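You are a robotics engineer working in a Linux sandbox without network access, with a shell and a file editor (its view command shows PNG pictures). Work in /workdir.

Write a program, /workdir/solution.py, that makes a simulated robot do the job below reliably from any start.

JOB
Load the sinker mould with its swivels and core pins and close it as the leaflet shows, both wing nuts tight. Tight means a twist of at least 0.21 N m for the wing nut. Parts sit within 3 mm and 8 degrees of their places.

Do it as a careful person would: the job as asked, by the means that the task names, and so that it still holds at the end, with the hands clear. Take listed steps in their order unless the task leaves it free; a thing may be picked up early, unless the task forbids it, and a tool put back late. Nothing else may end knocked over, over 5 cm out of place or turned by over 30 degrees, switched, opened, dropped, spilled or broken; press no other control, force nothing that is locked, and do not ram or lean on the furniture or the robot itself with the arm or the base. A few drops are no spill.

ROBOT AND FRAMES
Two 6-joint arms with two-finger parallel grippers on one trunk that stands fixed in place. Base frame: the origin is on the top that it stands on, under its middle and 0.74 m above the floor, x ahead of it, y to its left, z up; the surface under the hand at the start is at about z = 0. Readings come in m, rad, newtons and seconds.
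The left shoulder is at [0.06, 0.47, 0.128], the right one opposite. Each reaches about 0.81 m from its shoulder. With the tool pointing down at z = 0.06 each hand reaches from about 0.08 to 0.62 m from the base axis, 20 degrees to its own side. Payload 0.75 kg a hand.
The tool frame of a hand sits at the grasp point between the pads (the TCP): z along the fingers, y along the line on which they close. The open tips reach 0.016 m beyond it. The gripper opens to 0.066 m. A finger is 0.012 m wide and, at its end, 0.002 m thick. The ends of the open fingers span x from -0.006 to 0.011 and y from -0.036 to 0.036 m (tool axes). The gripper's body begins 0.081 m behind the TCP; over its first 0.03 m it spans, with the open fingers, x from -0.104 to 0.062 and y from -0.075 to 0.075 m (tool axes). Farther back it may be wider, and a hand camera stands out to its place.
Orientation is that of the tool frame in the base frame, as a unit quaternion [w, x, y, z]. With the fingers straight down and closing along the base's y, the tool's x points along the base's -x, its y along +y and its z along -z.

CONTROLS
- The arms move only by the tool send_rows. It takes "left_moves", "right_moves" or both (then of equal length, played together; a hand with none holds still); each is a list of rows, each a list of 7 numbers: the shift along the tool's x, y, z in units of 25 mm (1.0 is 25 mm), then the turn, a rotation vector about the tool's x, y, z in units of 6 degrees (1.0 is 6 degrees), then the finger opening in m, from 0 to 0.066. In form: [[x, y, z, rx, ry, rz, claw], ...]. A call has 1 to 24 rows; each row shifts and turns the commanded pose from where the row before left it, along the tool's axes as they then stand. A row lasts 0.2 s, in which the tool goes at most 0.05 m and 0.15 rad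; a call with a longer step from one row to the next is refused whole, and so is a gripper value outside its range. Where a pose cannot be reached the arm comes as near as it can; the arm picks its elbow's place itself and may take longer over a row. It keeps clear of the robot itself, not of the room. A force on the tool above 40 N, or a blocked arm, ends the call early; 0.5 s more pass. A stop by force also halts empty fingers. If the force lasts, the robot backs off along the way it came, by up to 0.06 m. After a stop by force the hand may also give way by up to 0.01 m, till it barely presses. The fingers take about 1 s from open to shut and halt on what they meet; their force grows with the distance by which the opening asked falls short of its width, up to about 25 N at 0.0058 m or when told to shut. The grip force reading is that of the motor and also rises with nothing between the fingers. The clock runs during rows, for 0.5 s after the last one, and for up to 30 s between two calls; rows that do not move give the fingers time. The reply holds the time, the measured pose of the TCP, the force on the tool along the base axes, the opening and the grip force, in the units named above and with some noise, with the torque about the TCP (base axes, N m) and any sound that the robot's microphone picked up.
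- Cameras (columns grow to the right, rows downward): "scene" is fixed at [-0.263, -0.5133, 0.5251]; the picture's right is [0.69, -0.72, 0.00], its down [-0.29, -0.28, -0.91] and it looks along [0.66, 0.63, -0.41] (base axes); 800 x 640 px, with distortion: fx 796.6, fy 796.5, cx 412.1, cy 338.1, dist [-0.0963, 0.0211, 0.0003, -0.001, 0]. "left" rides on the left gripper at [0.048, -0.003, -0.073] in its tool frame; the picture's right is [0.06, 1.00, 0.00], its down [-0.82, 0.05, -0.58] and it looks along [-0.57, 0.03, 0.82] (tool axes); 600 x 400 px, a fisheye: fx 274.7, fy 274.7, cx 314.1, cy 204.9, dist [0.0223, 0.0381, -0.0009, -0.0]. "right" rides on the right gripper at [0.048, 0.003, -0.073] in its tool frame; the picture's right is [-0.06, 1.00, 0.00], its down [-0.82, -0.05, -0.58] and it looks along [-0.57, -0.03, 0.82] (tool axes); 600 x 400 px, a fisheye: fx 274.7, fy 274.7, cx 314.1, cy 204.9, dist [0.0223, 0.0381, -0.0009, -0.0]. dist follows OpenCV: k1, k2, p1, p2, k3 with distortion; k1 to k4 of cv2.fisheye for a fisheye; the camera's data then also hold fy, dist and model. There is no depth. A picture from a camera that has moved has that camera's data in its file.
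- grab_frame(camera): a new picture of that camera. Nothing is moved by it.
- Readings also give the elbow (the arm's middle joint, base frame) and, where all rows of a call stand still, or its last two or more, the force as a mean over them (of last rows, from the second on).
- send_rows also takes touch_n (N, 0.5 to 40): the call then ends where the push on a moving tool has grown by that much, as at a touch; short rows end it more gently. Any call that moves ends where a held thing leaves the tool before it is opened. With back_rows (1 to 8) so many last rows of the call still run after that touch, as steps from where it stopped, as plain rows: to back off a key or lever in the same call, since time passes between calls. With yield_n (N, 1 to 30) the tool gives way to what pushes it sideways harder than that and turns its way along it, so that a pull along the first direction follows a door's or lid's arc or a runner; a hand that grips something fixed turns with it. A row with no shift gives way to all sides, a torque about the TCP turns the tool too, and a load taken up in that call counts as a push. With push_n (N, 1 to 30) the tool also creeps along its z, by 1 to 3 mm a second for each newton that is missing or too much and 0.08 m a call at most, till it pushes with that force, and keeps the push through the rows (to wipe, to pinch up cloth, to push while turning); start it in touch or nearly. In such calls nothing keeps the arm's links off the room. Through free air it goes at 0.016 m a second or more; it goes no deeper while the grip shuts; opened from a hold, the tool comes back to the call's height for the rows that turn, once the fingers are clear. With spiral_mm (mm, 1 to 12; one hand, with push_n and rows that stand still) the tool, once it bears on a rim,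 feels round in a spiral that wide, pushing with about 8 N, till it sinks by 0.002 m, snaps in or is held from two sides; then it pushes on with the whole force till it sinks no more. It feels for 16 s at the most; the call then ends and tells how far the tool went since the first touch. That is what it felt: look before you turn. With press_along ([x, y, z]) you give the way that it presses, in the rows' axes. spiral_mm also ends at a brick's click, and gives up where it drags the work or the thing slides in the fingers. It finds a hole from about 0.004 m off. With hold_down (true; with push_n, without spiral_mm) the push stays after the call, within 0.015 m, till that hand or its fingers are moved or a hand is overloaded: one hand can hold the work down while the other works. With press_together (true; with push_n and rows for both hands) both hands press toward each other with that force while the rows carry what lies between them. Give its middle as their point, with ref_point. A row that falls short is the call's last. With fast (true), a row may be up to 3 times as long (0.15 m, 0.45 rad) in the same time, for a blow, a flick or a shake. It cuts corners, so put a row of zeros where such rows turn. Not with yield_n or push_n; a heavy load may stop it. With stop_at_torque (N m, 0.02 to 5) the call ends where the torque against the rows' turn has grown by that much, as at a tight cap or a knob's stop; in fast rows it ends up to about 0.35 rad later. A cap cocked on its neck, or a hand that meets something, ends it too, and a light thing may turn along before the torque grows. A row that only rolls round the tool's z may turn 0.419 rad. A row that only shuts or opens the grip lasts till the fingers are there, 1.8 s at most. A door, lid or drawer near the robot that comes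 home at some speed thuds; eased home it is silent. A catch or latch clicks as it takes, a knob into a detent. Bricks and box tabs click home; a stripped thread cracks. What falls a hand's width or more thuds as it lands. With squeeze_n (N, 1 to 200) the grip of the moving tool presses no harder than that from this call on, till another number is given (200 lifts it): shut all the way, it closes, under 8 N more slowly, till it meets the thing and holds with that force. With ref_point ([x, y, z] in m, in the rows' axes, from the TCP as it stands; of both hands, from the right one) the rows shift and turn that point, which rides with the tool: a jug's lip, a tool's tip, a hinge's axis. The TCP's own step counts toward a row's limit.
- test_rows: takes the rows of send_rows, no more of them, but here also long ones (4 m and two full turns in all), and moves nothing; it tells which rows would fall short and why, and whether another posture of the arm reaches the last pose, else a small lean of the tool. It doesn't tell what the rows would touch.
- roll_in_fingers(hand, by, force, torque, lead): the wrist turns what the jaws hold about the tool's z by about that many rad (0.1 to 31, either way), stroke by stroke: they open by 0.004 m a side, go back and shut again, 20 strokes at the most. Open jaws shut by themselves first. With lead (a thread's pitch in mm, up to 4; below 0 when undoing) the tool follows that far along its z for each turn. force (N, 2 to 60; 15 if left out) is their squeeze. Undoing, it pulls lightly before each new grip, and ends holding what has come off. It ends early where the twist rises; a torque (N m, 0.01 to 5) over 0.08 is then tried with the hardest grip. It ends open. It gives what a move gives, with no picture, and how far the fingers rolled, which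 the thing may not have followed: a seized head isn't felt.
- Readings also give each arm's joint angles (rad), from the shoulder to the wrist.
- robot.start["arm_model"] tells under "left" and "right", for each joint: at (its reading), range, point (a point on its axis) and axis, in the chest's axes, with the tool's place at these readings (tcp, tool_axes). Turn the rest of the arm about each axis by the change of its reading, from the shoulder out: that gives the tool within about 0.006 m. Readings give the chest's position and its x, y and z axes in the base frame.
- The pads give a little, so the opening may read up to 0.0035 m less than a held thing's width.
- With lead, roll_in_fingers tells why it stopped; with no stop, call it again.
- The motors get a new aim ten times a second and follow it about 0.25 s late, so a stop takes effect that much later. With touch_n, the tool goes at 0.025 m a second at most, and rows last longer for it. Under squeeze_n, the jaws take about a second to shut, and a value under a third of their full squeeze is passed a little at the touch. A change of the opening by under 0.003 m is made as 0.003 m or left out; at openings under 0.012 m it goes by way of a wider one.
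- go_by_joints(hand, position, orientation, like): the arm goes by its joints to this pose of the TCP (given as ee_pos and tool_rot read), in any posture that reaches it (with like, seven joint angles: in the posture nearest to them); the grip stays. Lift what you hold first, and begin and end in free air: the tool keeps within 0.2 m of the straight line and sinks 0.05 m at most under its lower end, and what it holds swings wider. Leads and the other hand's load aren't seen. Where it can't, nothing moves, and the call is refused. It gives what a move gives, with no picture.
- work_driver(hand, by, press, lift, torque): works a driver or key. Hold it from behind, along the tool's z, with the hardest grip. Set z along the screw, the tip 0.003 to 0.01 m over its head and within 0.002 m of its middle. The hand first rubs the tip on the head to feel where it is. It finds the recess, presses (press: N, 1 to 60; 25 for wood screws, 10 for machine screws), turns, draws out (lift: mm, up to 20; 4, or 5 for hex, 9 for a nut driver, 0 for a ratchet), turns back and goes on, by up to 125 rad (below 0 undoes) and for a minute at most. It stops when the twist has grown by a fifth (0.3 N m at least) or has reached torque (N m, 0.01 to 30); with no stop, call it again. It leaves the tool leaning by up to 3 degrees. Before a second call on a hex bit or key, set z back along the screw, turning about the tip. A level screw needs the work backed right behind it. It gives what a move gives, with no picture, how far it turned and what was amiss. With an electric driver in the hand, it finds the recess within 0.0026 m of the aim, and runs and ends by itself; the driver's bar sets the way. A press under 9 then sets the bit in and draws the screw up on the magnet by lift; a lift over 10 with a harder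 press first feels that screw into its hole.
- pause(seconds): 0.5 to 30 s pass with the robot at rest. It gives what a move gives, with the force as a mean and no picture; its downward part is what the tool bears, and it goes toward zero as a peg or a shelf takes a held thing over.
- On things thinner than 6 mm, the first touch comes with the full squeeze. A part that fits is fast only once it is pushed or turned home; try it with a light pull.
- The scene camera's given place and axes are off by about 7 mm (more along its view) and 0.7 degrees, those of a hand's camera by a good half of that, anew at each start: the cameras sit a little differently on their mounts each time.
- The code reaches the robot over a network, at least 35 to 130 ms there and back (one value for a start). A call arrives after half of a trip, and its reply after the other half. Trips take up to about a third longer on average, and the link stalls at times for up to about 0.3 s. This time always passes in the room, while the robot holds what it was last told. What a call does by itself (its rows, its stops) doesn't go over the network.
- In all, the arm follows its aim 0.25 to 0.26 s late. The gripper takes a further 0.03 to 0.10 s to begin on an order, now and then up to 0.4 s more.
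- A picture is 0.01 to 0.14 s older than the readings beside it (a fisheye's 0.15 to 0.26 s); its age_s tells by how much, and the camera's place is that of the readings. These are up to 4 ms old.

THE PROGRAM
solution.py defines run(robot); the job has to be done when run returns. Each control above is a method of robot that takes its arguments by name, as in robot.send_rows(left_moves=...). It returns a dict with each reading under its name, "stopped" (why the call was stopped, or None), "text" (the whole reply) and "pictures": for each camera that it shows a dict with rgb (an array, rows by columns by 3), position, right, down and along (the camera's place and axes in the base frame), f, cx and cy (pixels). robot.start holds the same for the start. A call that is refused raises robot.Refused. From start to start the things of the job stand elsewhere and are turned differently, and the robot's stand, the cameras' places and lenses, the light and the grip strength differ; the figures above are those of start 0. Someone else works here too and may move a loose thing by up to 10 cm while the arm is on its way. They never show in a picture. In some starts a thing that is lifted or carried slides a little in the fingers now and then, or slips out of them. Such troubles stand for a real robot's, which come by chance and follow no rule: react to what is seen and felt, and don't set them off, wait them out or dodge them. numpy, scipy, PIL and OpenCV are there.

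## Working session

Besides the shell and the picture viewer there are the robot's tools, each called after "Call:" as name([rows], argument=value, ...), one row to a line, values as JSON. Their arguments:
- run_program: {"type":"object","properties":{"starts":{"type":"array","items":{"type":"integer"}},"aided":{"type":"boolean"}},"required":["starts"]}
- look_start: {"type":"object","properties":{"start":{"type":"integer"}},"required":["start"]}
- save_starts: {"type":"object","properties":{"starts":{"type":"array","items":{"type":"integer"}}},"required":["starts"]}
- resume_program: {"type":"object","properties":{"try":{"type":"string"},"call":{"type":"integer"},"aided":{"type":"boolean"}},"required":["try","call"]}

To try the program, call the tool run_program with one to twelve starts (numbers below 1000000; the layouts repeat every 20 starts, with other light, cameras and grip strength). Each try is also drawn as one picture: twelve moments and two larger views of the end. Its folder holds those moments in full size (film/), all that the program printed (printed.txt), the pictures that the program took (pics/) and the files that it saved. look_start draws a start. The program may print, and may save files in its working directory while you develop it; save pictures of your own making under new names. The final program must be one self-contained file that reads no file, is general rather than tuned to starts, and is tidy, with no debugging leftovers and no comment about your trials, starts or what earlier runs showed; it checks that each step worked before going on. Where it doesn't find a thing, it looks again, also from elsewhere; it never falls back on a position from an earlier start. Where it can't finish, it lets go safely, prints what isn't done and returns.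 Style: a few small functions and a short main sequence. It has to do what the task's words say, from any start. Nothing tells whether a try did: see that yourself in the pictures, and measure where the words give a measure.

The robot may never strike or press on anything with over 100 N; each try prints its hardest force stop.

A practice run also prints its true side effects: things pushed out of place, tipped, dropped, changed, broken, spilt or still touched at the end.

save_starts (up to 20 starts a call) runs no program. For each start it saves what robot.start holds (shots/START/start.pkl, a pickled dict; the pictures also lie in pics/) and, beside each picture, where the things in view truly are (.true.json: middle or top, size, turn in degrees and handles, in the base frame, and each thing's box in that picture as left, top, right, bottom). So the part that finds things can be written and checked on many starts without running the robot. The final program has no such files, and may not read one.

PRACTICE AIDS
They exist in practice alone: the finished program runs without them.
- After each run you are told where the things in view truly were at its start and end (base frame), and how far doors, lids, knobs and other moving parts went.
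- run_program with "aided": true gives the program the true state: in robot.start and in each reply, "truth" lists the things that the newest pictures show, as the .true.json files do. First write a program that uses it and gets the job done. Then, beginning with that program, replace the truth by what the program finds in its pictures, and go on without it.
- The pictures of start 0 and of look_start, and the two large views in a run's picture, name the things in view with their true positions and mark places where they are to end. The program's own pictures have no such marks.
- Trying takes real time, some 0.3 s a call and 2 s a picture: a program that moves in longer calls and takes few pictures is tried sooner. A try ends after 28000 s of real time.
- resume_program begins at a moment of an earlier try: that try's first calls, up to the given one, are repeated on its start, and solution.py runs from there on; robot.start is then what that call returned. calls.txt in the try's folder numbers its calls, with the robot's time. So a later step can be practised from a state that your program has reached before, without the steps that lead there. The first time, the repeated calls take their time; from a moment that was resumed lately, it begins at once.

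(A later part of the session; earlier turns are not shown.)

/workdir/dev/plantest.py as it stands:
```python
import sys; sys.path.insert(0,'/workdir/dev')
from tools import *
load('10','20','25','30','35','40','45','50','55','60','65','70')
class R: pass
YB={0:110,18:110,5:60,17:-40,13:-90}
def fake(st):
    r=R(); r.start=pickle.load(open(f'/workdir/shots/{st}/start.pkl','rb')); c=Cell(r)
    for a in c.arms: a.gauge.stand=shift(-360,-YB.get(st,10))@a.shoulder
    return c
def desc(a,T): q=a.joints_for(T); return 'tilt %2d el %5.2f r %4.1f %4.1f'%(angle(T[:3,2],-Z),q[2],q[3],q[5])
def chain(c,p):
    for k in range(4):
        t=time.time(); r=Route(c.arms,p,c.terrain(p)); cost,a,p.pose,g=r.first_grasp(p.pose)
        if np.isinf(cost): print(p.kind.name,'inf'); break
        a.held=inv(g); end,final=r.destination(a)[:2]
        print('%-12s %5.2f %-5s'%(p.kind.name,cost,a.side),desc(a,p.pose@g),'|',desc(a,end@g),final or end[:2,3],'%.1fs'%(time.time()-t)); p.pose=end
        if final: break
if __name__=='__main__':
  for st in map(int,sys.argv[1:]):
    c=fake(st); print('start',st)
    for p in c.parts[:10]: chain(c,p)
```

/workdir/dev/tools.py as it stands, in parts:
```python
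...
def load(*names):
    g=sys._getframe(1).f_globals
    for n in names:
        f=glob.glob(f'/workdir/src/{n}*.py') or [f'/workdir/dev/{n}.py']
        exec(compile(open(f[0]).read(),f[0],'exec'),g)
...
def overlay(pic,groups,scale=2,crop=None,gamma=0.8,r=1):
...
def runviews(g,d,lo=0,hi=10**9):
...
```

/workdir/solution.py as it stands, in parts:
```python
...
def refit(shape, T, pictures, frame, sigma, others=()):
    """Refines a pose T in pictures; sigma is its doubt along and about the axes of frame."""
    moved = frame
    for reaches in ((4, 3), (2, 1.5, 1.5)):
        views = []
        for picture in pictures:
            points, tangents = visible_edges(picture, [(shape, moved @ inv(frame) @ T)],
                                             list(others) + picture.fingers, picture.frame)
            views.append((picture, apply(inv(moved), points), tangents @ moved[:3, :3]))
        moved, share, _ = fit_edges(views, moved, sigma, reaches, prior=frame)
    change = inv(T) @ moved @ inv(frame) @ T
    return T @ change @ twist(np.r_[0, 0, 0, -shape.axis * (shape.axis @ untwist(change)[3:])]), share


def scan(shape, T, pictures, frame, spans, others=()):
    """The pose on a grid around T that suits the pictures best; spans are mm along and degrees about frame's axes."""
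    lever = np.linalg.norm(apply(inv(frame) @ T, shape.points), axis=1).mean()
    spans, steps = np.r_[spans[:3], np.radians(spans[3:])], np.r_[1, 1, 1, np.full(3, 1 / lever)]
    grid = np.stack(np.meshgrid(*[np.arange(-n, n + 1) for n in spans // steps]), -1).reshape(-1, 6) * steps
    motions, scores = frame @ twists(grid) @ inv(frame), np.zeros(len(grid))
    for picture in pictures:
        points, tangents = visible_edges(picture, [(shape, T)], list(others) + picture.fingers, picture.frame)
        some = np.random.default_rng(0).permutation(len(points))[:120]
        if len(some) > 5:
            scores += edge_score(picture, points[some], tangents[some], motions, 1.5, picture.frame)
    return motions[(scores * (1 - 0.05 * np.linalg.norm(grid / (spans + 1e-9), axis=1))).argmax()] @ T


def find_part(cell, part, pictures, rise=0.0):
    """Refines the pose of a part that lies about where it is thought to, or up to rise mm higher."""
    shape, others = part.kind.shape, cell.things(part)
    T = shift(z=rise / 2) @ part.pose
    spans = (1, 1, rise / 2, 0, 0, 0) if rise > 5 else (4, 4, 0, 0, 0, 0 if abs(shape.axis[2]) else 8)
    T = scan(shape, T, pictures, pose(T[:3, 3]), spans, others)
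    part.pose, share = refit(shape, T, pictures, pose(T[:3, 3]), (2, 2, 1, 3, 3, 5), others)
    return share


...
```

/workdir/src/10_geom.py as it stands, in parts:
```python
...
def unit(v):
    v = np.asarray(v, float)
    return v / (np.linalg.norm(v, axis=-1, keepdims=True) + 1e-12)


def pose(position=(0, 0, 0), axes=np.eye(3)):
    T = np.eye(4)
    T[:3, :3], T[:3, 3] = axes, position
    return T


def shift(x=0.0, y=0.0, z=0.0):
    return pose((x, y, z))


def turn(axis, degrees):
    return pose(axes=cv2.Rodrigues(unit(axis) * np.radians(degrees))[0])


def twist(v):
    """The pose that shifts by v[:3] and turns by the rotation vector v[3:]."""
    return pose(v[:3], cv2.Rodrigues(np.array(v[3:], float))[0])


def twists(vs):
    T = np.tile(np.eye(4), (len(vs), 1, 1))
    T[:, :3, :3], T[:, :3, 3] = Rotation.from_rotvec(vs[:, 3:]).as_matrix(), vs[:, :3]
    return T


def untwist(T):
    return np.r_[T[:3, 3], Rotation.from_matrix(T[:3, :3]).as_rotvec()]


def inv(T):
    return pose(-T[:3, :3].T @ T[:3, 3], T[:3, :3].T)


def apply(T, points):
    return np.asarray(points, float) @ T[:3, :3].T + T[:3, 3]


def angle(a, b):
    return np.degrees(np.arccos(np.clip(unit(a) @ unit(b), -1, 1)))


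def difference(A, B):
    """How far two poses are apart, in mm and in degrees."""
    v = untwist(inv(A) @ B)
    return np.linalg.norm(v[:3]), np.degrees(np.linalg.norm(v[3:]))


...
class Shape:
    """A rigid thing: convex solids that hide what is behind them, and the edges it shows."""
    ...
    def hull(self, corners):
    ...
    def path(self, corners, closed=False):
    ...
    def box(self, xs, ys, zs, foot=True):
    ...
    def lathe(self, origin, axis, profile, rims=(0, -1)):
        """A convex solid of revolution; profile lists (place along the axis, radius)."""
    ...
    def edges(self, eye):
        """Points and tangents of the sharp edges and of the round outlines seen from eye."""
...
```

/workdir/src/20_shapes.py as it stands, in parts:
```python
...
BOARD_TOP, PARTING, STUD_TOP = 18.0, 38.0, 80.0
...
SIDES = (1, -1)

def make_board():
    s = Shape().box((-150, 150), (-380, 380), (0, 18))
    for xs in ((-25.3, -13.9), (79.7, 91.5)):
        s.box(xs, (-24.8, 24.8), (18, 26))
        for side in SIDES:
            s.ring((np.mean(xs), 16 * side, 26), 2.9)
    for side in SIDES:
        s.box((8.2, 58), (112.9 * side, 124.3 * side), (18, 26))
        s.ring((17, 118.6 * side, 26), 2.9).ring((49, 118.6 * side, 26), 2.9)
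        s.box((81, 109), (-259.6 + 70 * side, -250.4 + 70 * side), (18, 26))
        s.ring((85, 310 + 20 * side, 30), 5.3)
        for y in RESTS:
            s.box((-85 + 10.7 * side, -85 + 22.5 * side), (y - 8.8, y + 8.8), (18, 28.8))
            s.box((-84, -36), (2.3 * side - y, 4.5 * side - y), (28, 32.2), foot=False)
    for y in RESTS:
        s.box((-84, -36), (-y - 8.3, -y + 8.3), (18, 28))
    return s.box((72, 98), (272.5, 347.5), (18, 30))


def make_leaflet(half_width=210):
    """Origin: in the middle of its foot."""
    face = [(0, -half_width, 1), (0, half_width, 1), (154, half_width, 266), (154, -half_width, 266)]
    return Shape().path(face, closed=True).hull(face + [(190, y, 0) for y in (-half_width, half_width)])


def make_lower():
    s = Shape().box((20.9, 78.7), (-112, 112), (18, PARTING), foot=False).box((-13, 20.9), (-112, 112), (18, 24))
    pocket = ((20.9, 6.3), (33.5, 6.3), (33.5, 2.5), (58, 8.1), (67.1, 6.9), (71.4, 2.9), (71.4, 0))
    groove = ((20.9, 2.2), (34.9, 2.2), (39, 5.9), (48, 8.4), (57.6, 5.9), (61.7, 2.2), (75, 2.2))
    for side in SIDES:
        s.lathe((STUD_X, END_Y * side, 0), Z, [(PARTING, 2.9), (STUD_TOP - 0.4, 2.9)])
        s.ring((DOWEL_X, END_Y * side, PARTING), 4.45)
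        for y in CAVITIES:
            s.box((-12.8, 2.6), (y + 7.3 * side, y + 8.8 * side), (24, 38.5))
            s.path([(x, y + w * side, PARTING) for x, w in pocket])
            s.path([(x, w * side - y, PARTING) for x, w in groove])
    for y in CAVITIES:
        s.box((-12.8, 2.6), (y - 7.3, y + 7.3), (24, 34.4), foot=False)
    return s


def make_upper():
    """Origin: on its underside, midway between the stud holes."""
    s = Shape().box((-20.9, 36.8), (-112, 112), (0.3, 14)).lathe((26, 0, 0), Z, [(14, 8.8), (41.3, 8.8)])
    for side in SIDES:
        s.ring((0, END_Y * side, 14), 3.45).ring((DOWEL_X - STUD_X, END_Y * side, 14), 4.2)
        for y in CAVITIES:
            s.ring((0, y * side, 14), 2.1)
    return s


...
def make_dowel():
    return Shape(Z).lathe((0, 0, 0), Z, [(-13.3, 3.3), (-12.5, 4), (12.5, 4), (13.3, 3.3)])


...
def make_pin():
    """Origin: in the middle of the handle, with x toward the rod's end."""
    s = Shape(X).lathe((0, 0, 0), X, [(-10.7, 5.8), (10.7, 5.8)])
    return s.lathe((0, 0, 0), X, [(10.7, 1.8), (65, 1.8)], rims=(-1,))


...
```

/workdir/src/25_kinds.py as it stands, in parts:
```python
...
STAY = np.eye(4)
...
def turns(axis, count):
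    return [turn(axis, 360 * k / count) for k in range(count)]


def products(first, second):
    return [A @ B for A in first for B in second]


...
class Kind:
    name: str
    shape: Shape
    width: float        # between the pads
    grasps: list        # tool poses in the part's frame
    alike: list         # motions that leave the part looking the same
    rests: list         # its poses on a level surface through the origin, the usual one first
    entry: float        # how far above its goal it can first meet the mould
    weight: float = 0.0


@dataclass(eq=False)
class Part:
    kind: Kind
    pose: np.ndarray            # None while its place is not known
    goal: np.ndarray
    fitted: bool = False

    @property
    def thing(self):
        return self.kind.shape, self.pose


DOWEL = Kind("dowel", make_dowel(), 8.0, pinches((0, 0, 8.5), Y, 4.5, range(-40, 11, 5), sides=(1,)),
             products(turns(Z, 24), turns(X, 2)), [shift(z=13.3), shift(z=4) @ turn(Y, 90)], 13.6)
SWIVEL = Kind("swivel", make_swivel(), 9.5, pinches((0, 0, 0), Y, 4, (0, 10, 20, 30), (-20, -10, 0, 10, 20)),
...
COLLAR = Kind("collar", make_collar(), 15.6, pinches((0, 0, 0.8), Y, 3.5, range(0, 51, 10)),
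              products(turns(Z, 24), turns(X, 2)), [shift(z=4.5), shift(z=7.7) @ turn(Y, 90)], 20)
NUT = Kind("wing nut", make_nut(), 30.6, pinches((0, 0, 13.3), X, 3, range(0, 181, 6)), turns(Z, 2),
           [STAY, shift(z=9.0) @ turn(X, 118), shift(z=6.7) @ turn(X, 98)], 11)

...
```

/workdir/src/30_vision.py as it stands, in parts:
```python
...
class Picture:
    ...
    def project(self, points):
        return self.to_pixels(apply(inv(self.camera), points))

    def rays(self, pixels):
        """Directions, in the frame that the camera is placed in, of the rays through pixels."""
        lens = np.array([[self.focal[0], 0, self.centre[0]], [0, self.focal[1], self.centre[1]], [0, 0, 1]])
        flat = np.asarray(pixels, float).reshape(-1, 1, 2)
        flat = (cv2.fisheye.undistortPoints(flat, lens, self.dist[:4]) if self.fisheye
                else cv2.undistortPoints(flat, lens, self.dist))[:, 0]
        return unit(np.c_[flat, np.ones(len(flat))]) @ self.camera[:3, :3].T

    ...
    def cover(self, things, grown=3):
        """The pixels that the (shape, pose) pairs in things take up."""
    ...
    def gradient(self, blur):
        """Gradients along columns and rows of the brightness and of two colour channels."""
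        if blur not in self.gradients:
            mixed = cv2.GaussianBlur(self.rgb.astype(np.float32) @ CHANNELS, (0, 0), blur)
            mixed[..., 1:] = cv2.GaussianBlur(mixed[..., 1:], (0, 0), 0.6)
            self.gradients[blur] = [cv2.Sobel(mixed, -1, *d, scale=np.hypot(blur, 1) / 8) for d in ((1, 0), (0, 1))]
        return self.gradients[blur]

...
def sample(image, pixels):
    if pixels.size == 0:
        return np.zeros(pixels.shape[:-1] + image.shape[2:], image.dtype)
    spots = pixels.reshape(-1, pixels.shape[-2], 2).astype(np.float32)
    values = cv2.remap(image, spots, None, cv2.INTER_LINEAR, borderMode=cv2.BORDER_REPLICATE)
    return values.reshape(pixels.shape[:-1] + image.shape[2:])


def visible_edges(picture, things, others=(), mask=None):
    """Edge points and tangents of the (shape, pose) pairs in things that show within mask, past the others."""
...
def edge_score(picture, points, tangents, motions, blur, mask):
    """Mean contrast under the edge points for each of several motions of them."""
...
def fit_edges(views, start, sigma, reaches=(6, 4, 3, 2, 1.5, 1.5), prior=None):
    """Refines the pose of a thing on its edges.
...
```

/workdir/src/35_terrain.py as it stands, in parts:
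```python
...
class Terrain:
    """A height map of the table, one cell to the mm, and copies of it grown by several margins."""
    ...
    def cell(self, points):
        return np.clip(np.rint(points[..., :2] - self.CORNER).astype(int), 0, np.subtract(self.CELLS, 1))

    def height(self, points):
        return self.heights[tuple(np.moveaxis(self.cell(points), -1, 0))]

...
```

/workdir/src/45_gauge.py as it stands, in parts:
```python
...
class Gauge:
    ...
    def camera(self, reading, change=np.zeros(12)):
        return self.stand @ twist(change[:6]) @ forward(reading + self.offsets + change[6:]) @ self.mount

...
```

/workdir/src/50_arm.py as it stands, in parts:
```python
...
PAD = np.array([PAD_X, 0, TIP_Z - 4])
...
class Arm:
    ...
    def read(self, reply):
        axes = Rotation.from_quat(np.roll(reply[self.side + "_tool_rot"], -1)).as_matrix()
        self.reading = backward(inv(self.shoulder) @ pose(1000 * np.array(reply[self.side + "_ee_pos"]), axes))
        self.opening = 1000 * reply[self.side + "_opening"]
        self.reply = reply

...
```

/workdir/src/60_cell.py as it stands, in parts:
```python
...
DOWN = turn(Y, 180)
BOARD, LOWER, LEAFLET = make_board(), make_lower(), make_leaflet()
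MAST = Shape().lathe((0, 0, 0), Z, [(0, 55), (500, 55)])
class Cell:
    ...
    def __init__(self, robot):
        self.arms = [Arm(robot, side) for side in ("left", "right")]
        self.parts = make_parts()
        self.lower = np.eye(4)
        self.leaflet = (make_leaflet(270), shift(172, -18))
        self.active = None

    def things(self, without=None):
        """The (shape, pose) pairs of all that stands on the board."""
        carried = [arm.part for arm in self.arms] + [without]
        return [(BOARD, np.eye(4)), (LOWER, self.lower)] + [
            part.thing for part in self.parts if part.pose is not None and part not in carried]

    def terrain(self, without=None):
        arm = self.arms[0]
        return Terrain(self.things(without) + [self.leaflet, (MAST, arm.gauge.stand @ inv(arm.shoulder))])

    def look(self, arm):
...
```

View /tmp/a.png

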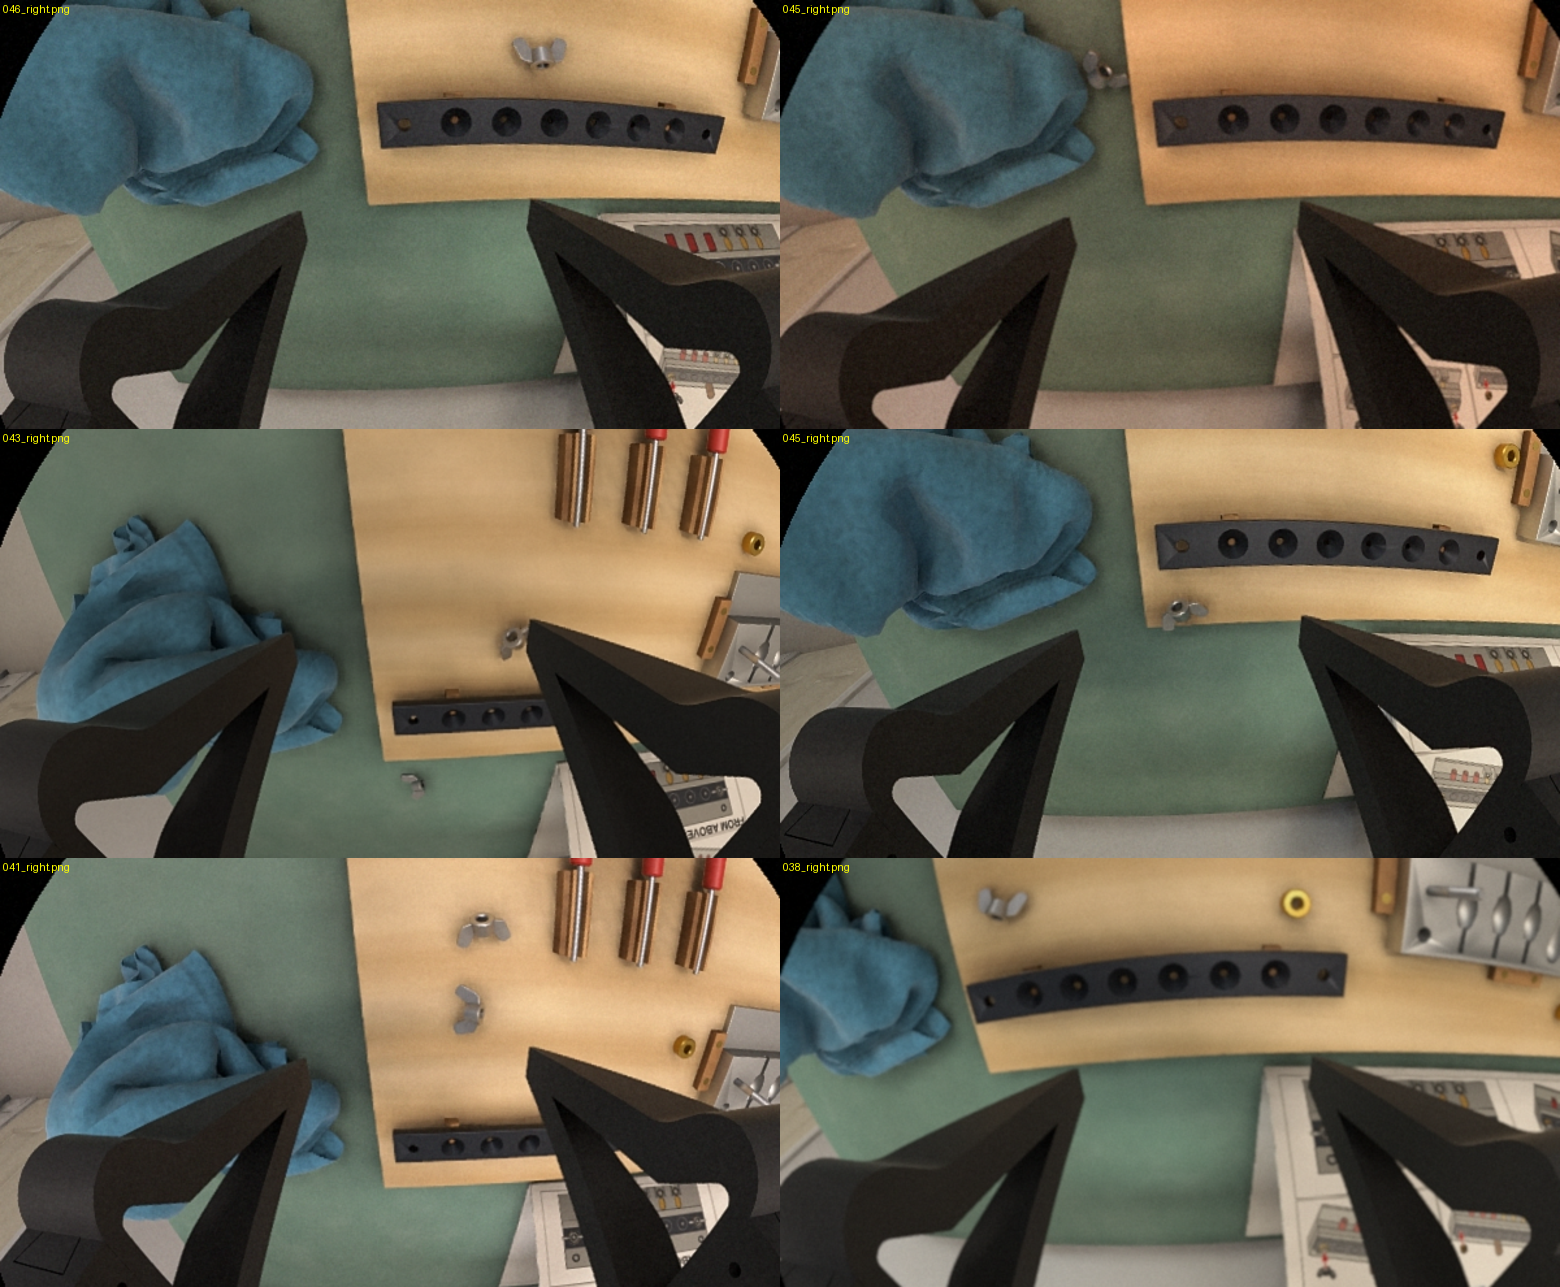

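```bash
cd /workdir
python3 - <<'EOF'
import re
p='src/20_shapes.py'; s=open(p).read()
s=s.replace("s = Shape().box((-20.9, 36.8), (-112, 112), (0.3, 14)).lathe((26, 0, 0), Z, [(14, 8.8), (41.3, 8.8)])",
"s = Shape().box((-20.7, 36.8), (-112, 112), (0.3, 14)).lathe((26, 0, 0), Z, [(14, 8.8), (40.7, 8.8)], rims=(-1,))")
s=s.replace("[(-13.3, 3.3), (-12.5, 4), (12.5, 4), (13.3, 3.3)])","[(-13.3, 3.3), (-12.6, 4), (12.6, 4), (13.3, 3.3)], rims=(1, 2))")
s=s.replace("""[(-10.7, 5.8), (10.7, 5.8)])
    return s.lathe((0, 0, 0), X, [(10.7, 1.8), (65, 1.8)]""","""[(-10.7, 5.9), (10.7, 5.9)])
    return s.lathe((0, 0, 0), X, [(10.7, 1.9), (65, 1.9)]""")
s=s.replace("""def make_lower():""","""def make_surroundings():
    \"\"\"What the hands keep clear of: the leaflet behind the board and whatever lies well beyond its ends.\"\"\"
    s = Shape().hull([(x, y, z) for x, z in ((172, 0), (326, 266), (362, 0)) for y in (-288, 252)])
    for side in SIDES:
        s.hull([(x, y * side, z) for x in (-150, 250) for y, z in ((440, 0), (490, 80), (640, 80), (640, 0))])
    return s


def make_lower():""")
s=re.sub(r'def make_leaflet.*?\n\n\n','',s,flags=re.S,count=1)
open(p,'w').write(s)
EOF
cat > src/65_sight.py <<'EOF'


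# ------------------------------------------------------------- finding parts

def refit(shape, T, pictures, frame, sigma, others=(), start=None):
    """Refines a pose T in pictures; sigma is its doubt along and about the axes of frame."""
    moved = frame if start is None else start @ inv(T) @ frame
    for reaches in ((4, 3), (2, 1.5, 1.5)):
        views = []
        for picture in pictures:
            points, tangents = visible_edges(picture, [(shape, moved @ inv(frame) @ T)],
                                             list(others) + picture.fingers, picture.frame)
            views.append((picture, apply(inv(moved), points), tangents @ moved[:3, :3]))
        moved, share, _ = fit_edges(views, moved, sigma, reaches, prior=frame)
    change = inv(T) @ moved @ inv(frame) @ T
    return T @ change @ twist(np.r_[0, 0, 0, -shape.axis * (shape.axis @ untwist(change)[3:])]), share


def rate(shape, T, pictures, motions, others=(), blur=1.5):
    """How well the shape suits the pictures after each of several small motions from T."""
    scores, count = np.zeros(len(motions)), 0
    for picture in pictures:
        points, tangents = visible_edges(picture, [(shape, T)], list(others) + picture.fingers, picture.frame)
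        some = np.random.default_rng(0).permutation(len(points))[:100]
        if len(some) > 5:
            scores += len(some) * edge_score(picture, points[some], tangents[some], motions, blur, picture.frame)
            count += len(some)
    return scores / (count + 10)


def scan(shape, T, pictures, frame, spans, others=()):
    """The pose on a grid around T that suits the pictures best; spans are mm along and degrees about frame's axes."""
    lever = np.linalg.norm(apply(inv(frame) @ T, shape.points), axis=1).mean()
    spans, steps = np.r_[spans[:3], np.radians(spans[3:])], np.r_[1, 1, 1, np.full(3, 1 / lever)]
    grid = np.stack(np.meshgrid(*[np.arange(-n, n + 1) for n in spans // steps]), -1).reshape(-1, 6) * steps
    motions = frame @ twists(grid) @ inv(frame)
    scores = rate(shape, T, pictures, motions, others) * (1 - 0.05 * np.linalg.norm(grid / (spans + 1e-9), axis=1))
    return motions[scores.argmax()] @ T


def find_part(cell, part, pictures, rise=0.0):
    """Refines the pose of a part that lies about where it is thought to, or up to rise mm higher."""
    shape, others = part.kind.shape, cell.things(part)
    T = shift(z=rise / 2) @ part.pose
    spans = (1, 1, rise / 2, 0, 0, 0) if rise > 5 else (4, 4, 0, 0, 0, 0 if abs(shape.axis[2]) else 8)
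    T = scan(shape, T, pictures, pose(T[:3, 3]), spans, others)
    part.pose, share = refit(shape, T, pictures, pose(T[:3, 3]), (2, 2, 0.6, 1.5, 1.5, 5), others)
    return share


def see_held(cell, arm, picture):
    """Refines where the part sits in the fingers; its distance from the camera is kept unless it has slid."""
    shape, T, others = arm.part.kind.shape, picture.tool @ arm.held, cell.things()
    ray = unit((PAD - arm.gauge.mount[:3, 3]) * (1, 0, 1))
    frame = picture.tool @ pose(PAD, np.c_[np.cross(Y, ray), Y, ray])
    start = scan(shape, T, [picture], frame, (4, 0, 0, 0, 13, 0), others)
    found, share = refit(shape, T, [picture], frame, (1.5, 0.4, 0.15, 3, 4, 3), others, start)
    if difference(found @ inv(T) @ frame, frame)[0] > 1.5:
        found, share = refit(shape, T, [picture], frame, (3, 0.4, 1.5, 3, 8, 3), others, found)
    arm.held = inv(picture.tool) @ found
    return share


def oddities(cell, picture, terrain):
    """Places where the picture has edges all round that no known thing explains, the plainest first."""
    known = [(shape, T) for shape, T in cell.things() + cell.obstacles if shape is not SLAB]
    gx, gy = (g / picture.light[..., None] for g in picture.gradient(1.2))
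    weight = (picture.clear & ~picture.cover(known, 2)) / (0.002 + (gx ** 2 + gy ** 2).sum(2))
    xx, xy, yy = (cv2.GaussianBlur((a * b).sum(2) * weight, (0, 0), 6) for a, b in ((gx, gx), (gx, gy), (gy, gy)))
    oddness = (xx + yy) / 2 - np.hypot((xx - yy) / 2, xy)
    rows, columns = np.nonzero((oddness >= cv2.dilate(oddness, np.ones((19, 19)))) & (oddness > 0.06))
    places = []
    for row, column in zip(rows, columns):
        ray = picture.camera[:3, 3] + np.arange(40, 420)[:, None] * picture.rays([column, row])
        met = ray[ray[:, 2] < terrain.height(ray) + 6]
        if len(met) and np.all(np.abs(met[0, :2]) < (230, 460)):
            places.append((oddness[row, column], met[0]))
    return places


def recognise(cell, kind, place, pictures, terrain):
    """The pose in which a part of this kind, lying near place, suits the pictures best, and its share of edges."""
    shape, outline, guesses = kind.shape, np.vstack(kind.shape.skins), []
    offsets = np.array([(x, y, 0) for x in np.arange(-12, 13, 2.0) for y in np.arange(-12, 13, 2.0)])
    for T in kind.lying():
        T = pose(place - apply(T, kind.landmark)) @ T
        points = apply(T, outline) + offsets[:, None]
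        drops = (points[..., 2] - terrain.height(points)).min(1)
        motions = twists(np.c_[offsets - np.outer(drops, Z), 0 * offsets])
        scores = rate(shape, T, pictures, motions, blur=2.0)
        guesses.append((scores.max(), motions[scores.argmax()] @ T))
    fits = []
    for _, T in sorted(guesses, key=lambda guess: -guess[0])[:5]:
        for _ in range(2):
            T, share = refit(shape, T, pictures, pose(apply(T, kind.landmark)), (3, 3, 1.5, 6, 6, 10), cell.things())
        fits.append((share, T))
    return max(fits, key=lambda fit: fit[0])
EOF
python3 - <<'EOF'
p='/workdir/src/20_shapes.py'; s=open(p).read()
s=s.replace('''def make_board():
    s = Shape().box((-150, 150), (-380, 380), (0, 18))
''','''def make_fittings():
    """The stops and rests that are fixed on the board."""
    s = Shape()
''')
open(p,'w').write(s)
p='/workdir/src/25_kinds.py'; s=open(p).read()
s=s.replace('''    weight: float = 0.0

''','''    weight: float = 0.0
    landmark: tuple = (0, 0, 0)

    def lying(self):
        """The ways in which it may lie, turned every way."""
        poses = products(turns(Z, 24), self.rests)
        return [T for n, T in enumerate(poses) if not any(self.is_like(T, U) for U in poses[:n])]

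    def is_like(self, A, B):
        return np.abs(A[:3, :3] @ np.array(self.alike)[:, :3, :3] - B[:3, :3]).max((1, 2)).min() < 0.1

''')
s=s.replace("turn(X, 98)], 11)","turn(X, 98)], 11, landmark=(0, 0, 7))")
open(p,'w').write(s)
p='/workdir/src/60_cell.py'; s=open(p).read()
s=s.replace("BOARD, LOWER, LEAFLET = make_board(), make_lower(), make_leaflet()","SLAB, FITTINGS, LOWER = Shape().box((-150, 150), (-380, 380), (0, BOARD_TOP)), make_fittings(), make_lower()")
s=s.replace("        self.leaflet = (make_leaflet(270), shift(172, -18))\n","        self.surroundings = make_surroundings()\n")
s=s.replace("[(BOARD, np.eye(4)), (LOWER, self.lower)]","[(SLAB, STAY), (FITTINGS, STAY), (LOWER, self.lower)]")
s=s.replace('''    def terrain(self, without=None):
        arm = self.arms[0]
        return Terrain(self.things(without) + [self.leaflet, (MAST, arm.gauge.stand @ inv(arm.shoulder))])
''','''    @property
    def obstacles(self):
        return [(self.surroundings, STAY), (MAST, self.arms[0].gauge.stand @ inv(self.arms[0].shoulder))]

    def terrain(self, without=None):
        return Terrain(self.things(without) + self.obstacles)
''')
open(p,'w').write(s)
EOF
cat > dev/det.py <<'EOF'
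from plantest import *
def P6(T):
    v=untwist(T); return '[%.1f %.1f %.1f | tilt %.0f xz %.0f]'%(*v[:3],angle(T[:3,2],Z),90-angle(T[:3,0],Z))
def truth(st):
    out={}
    for f in glob.glob(f'/workdir/shots/{st%20}/pics/*.true.json'):
        d=json.load(open(f)); d=d if isinstance(d,list) else d['things']
        for t in d:
            if t['name'] in('wing nut','spacer collar'): out[tuple(t['centre'])]=(t['name'][-3:],(np.array(t['centre'])*1000-(360,YB.get(st%20,10),0)).round(),t.get('tilt'))
    return list(out.values())
if __name__=='__main__':
  for st in map(int,sys.argv[1:]):
    c=fake(st); V=runviews(globals(),f'/workdir/runs/020_start{st}')[:8]; pics=[picture(globals(),v) for v in V if v['part'] is None]; ter=c.terrain()
    print('start',st,truth(st)); t=time.time()
    places=sorted([p for pic in pics for p in oddities(c,pic,ter)],key=lambda p:-p[0]); U=[]
    for o,p in places:
        if all(np.linalg.norm(p-q)>14 for _,q in U): U.append((o,p))
    print(len(places),len(U),'%.1fs'%(time.time()-t))
    for o,p in U[:9]:
        vs=sorted([q for q in pics if sample(cv2.erode(q.clear,np.ones((9,9))),q.project(p[None]))[0]],key=lambda q:np.linalg.norm(q.camera[:3,3]-p))[:2]
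        t=time.time(); r=[recognise(c,k,p,vs,ter) for k in (COLLAR,NUT)]
        print('  %.2f'%o,p.round(),len(vs),*['%.2f %s'%(s,P6(T)) for s,T in r],'%.1fs'%(time.time()-t))
EOF
cd dev && python3 det.py 6 7 8
```

```text
start 6 [('lar', array([-44.,  -9.,  23.]), 0), ('lar', array([146.,  26.,  23.]), 0), ('nut', array([  65., -395.,   10.]), 58), ('nut', array([ -35., -306.,   23.]), 118)]
64 40 0.3s
  0.39 [-47.  -8.  23.] 2 0.95 [-44.3 -9.1 22.4 | tilt 0 xz -0] 0.34 [-42.9 -10.4 18.6 | tilt 2 xz 1] 1.0s
  0.39 [145.  26.  23.] 2 0.86 [146.0 26.1 22.2 | tilt 4 xz -1] 0.40 [143.6 26.1 18.1 | tilt 5 xz -5] 0.9s
  0.38 [ -39. -306.   24.] 2 0.41 [-43.0 -301.0 20.3 | tilt 5 xz 0] 0.58 [-40.1 -311.9 28.3 | tilt 111 xz -4] 1.0s
  0.36 [  69. -393.    5.] 2 0.40 [63.6 -389.9 7.1 | tilt 5 xz 0] 0.41 [71.5 -399.8 -0.7 | tilt 6 xz 1] 0.9s
  0.33 [ -23. -303.   24.] 2 0.42 [-33.5 -309.3 24.6 | tilt 97 xz -83] 0.74 [-39.5 -312.1 30.1 | tilt 119 xz -2] 1.0s
  0.30 [  79. -415.    6.] 2 0.40 [65.7 -413.2 8.0 | tilt 92 xz -88] 0.41 [68.4 -401.8 0.6 | tilt 5 xz 5] 0.9s
  0.29 [  93. -418.    6.] 2 0.25 [94.6 -411.5 6.5 | tilt 92 xz -88] 0.42 [99.2 -433.9 6.0 | tilt 93 xz -4] 0.9s
  0.26 [ 120. -420.    6.] 2 0.43 [109.4 -415.3 7.1 | tilt 96 xz -84] 0.45 [122.5 -420.3 6.1 | tilt 94 xz 0] 0.9s
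  0.19 [ 145. -377.   23.] 2 0.14 [155.0 -368.6 18.7 | tilt 94 xz -86] 0.18 [146.0 -373.3 26.5 | tilt 120 xz 5] 0.9s
start 7 [('lar', array([ -35., -105.,   23.]), 0), ('lar', array([ 135., -192.,   23.]), 0), ('nut', array([ 196., -357.,    6.]), 98), ('nut', array([  42., -283.,   23.]), 118)]
51 25 0.3s
  0.41 [ 134. -193.   24.] 2 0.96 [135.0 -192.1 22.9 | tilt 1 xz 1] 0.41 [132.8 -191.6 29.1 | tilt 118 xz -3] 1.0s
  0.40 [ -34. -102.   23.] 2 0.95 [-35.2 -105.4 21.5 | tilt 1 xz 1] 0.25 [-33.3 -103.2 17.9 | tilt 6 xz 5] 0.9s
  0.34 [  47. -287.   23.] 2 0.45 [50.1 -289.8 20.7 | tilt 3 xz -3] 0.87 [37.2 -287.6 28.3 | tilt 118 xz -1] 1.0s
  0.31 [  98. -419.    5.] 2 0.40 [110.2 -418.5 7.7 | tilt 86 xz -86] 0.44 [110.6 -438.5 5.4 | tilt 91 xz -1] 0.9s
  0.30 [ 195. -357.    6.] 2 0.52 [191.0 -355.0 6.7 | tilt 89 xz -89] 0.70 [193.1 -349.5 7.4 | tilt 94 xz 9] 0.9s
  0.28 [ 120. -420.    6.] 2 0.51 [109.9 -415.5 8.2 | tilt 98 xz -81] 0.44 [110.5 -438.4 5.6 | tilt 92 xz -2] 0.9s
  0.23 [  34. -266.   24.] 2 0.44 [39.4 -276.7 26.8 | tilt 96 xz -84] 0.38 [35.4 -275.2 24.3 | tilt 102 xz 1] 0.9s
  0.22 [  79. -417.    5.] 2 0.37 [93.1 -412.7 4.7 | tilt 86 xz -86] 0.27 [71.6 -407.6 5.3 | tilt 78 xz 7] 0.9s
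  0.19 [ 143. -376.   24.] 2 0.10 [154.2 -375.9 7.2 | tilt 90 xz -90] 0.20 [152.4 -372.8 26.2 | tilt 119 xz -1] 0.9s
start 8 [('lar', array([  28., -140.,   23.]), 0), ('lar', array([   3., -200.,   23.]), 0), ('nut', array([ 140., -356.,   23.]), 118), ('nut', array([ -12., -377.,   23.]), 129)]
61 37 0.3s
  0.42 [  27. -141.   24.] 2 0.89 [27.8 -140.4 22.7 | tilt 4 xz 2] 0.49 [30.7 -139.0 17.4 | tilt 6 xz 4] 0.9s
  0.41 [   2. -200.   23.] 2 0.94 [3.5 -200.6 21.8 | tilt 4 xz 4] 0.34 [3.3 -203.4 18.0 | tilt 6 xz 1] 0.9s
  0.33 [ 139. -358.   23.] 2 0.47 [137.8 -358.1 27.9 | tilt 92 xz -88] 0.77 [133.3 -358.3 28.5 | tilt 122 xz -0] 1.0s
  0.32 [ -10. -373.   24.] 2 0.52 [-8.7 -368.5 23.5 | tilt 7 xz -0] 0.70 [-10.3 -370.9 29.0 | tilt 129 xz -6] 0.9s
  0.31 [  98. -419.    5.] 2 0.38 [109.2 -415.9 9.0 | tilt 98 xz -82] 0.47 [104.5 -428.5 20.3 | tilt 121 xz -2] 0.9s
  0.30 [ 145. -372.   24.] 2 0.48 [139.6 -361.5 24.9 | tilt 94 xz -86] 0.43 [140.7 -365.0 30.0 | tilt 127 xz 9] 0.9s
  0.27 [ 115. -420.    5.] 2 0.40 [111.8 -418.6 5.8 | tilt 14 xz 8] 0.41 [122.7 -420.6 5.4 | tilt 91 xz -2] 0.9s
  0.26 [ 141. -336.   24.] 2 0.39 [137.8 -346.7 25.6 | tilt 95 xz -85] 0.36 [147.8 -343.4 24.4 | tilt 102 xz -9] 0.9s
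  0.13 [ -1. 130.  23.] 2 0.54 [9.8 118.7 30.4 | tilt 100 xz -80] 0.37 [10.3 115.9 36.5 | tilt 8 xz 6] 0.9s
```

```bash
cd /workdir && cat > /tmp/t.py <<'EOF'
import sys; sys.path.insert(0,'/workdir/dev')
from det import *
st=6
c=fake(st); V=runviews(globals(),f'/workdir/runs/020_start{st}')[:8]; pics=[picture(globals(),v) for v in V]; ter=c.terrain()
P=list(pose(axes=R) for R in Rotation.random(1500,random_state=0).as_matrix())
NUT.lying=lambda:P
for p in (np.array([69,-393,5.]),np.array([120,-420,6.])):
    vs=sorted([q for q in pics if sample(cv2.erode(q.clear,np.ones((9,9))),q.project(p[None]))[0]],key=lambda q:np.linalg.norm(q.camera[:3,3]-p))[:2]
    t=time.time(); s,T=recognise(c,NUT,p,vs,ter); print(s,P6(T),time.time()-t,T[:3,:3].T)
    if p[0]<100: cv2.imwrite('/tmp/a.png',np.hstack([overlay(q,[visible_edges(q,[(NUT.shape,T)],q.fingers)[0]],6,(*(q.project(p)-(45,35)),*(q.project(p)+(45,35)))) for q in vs]))
EOF
python3 /tmp/t.py; python3 - <<'EOF'
import sys; sys.path.insert(0,'/workdir/dev')
from det import *
for st in range(20): print(st,[(*map(int,t[1]),t[2]) for t in truth(st) if t[0]=='nut'])
EOF
```

```text
0.614666430535717 [68.7 -401.5 5.1 | tilt 57 xz 16] 11.310287475585938 [[-0.67 -0.68  0.28]
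 [ 0.57 -0.23  0.79]
 [-0.48  0.69  0.54]]
0.480841444045671 [103.7 -419.7 3.4 | tilt 40 xz 17] 10.767536640167236 [[ 0.2   0.94  0.29]
 [-0.82  0.    0.57]
 [ 0.53 -0.35  0.77]]
0 [(40, -337, 23, 118), (-9, -340, 23, 118)]
1 [(49, -357, 23, 118), (-34, -365, 23, 118)]
2 [(-4, -396, 9, 0), (56, -276, 23, 118)]
3 [(-31, -353, 23, 118), (54, -288, 23, 118)]
4 [(139, -333, 23, 118), (-34, -305, 23, 118)]
5 [(-1, -280, 23, 118), (25, -335, 27, 0)]
6 [(65, -395, 10, 58), (-35, -306, 23, 118)]
7 [(196, -357, 6, 98), (42, -283, 23, 118)]
8 [(140, -356, 23, 118), (-12, -377, 23, 129)]
9 [(-60, -314, 23, 118), (-23, -357, 23, 118)]
10 [(-26, -300, 23, 118), (-92, -432, 6, 98)]
11 [(-26, -289, 23, 118), (50, -305, 23, 118)]
12 [(159, -333, 12, 65), (-27, -344, 23, 118)]
13 [(0, -316, 23, 118), (-48, -307, 23, 118)]
14 [(0, -241, 23, 118), (-59, -371, 23, 121)]
15 [(48, -283, 23, 118), (-50, -326, 23, 118)]
16 [(54, -352, 23, 118), (138, -341, 23, 118)]
17 [(-30, -343, 23, 118), (37, -290, 23, 118)]
18 [(190, -284, 9, 0), (-16, -323, 23, 118)]
19 [(-55, -332, 23, 118), (166, -288, 6, 98)]
```

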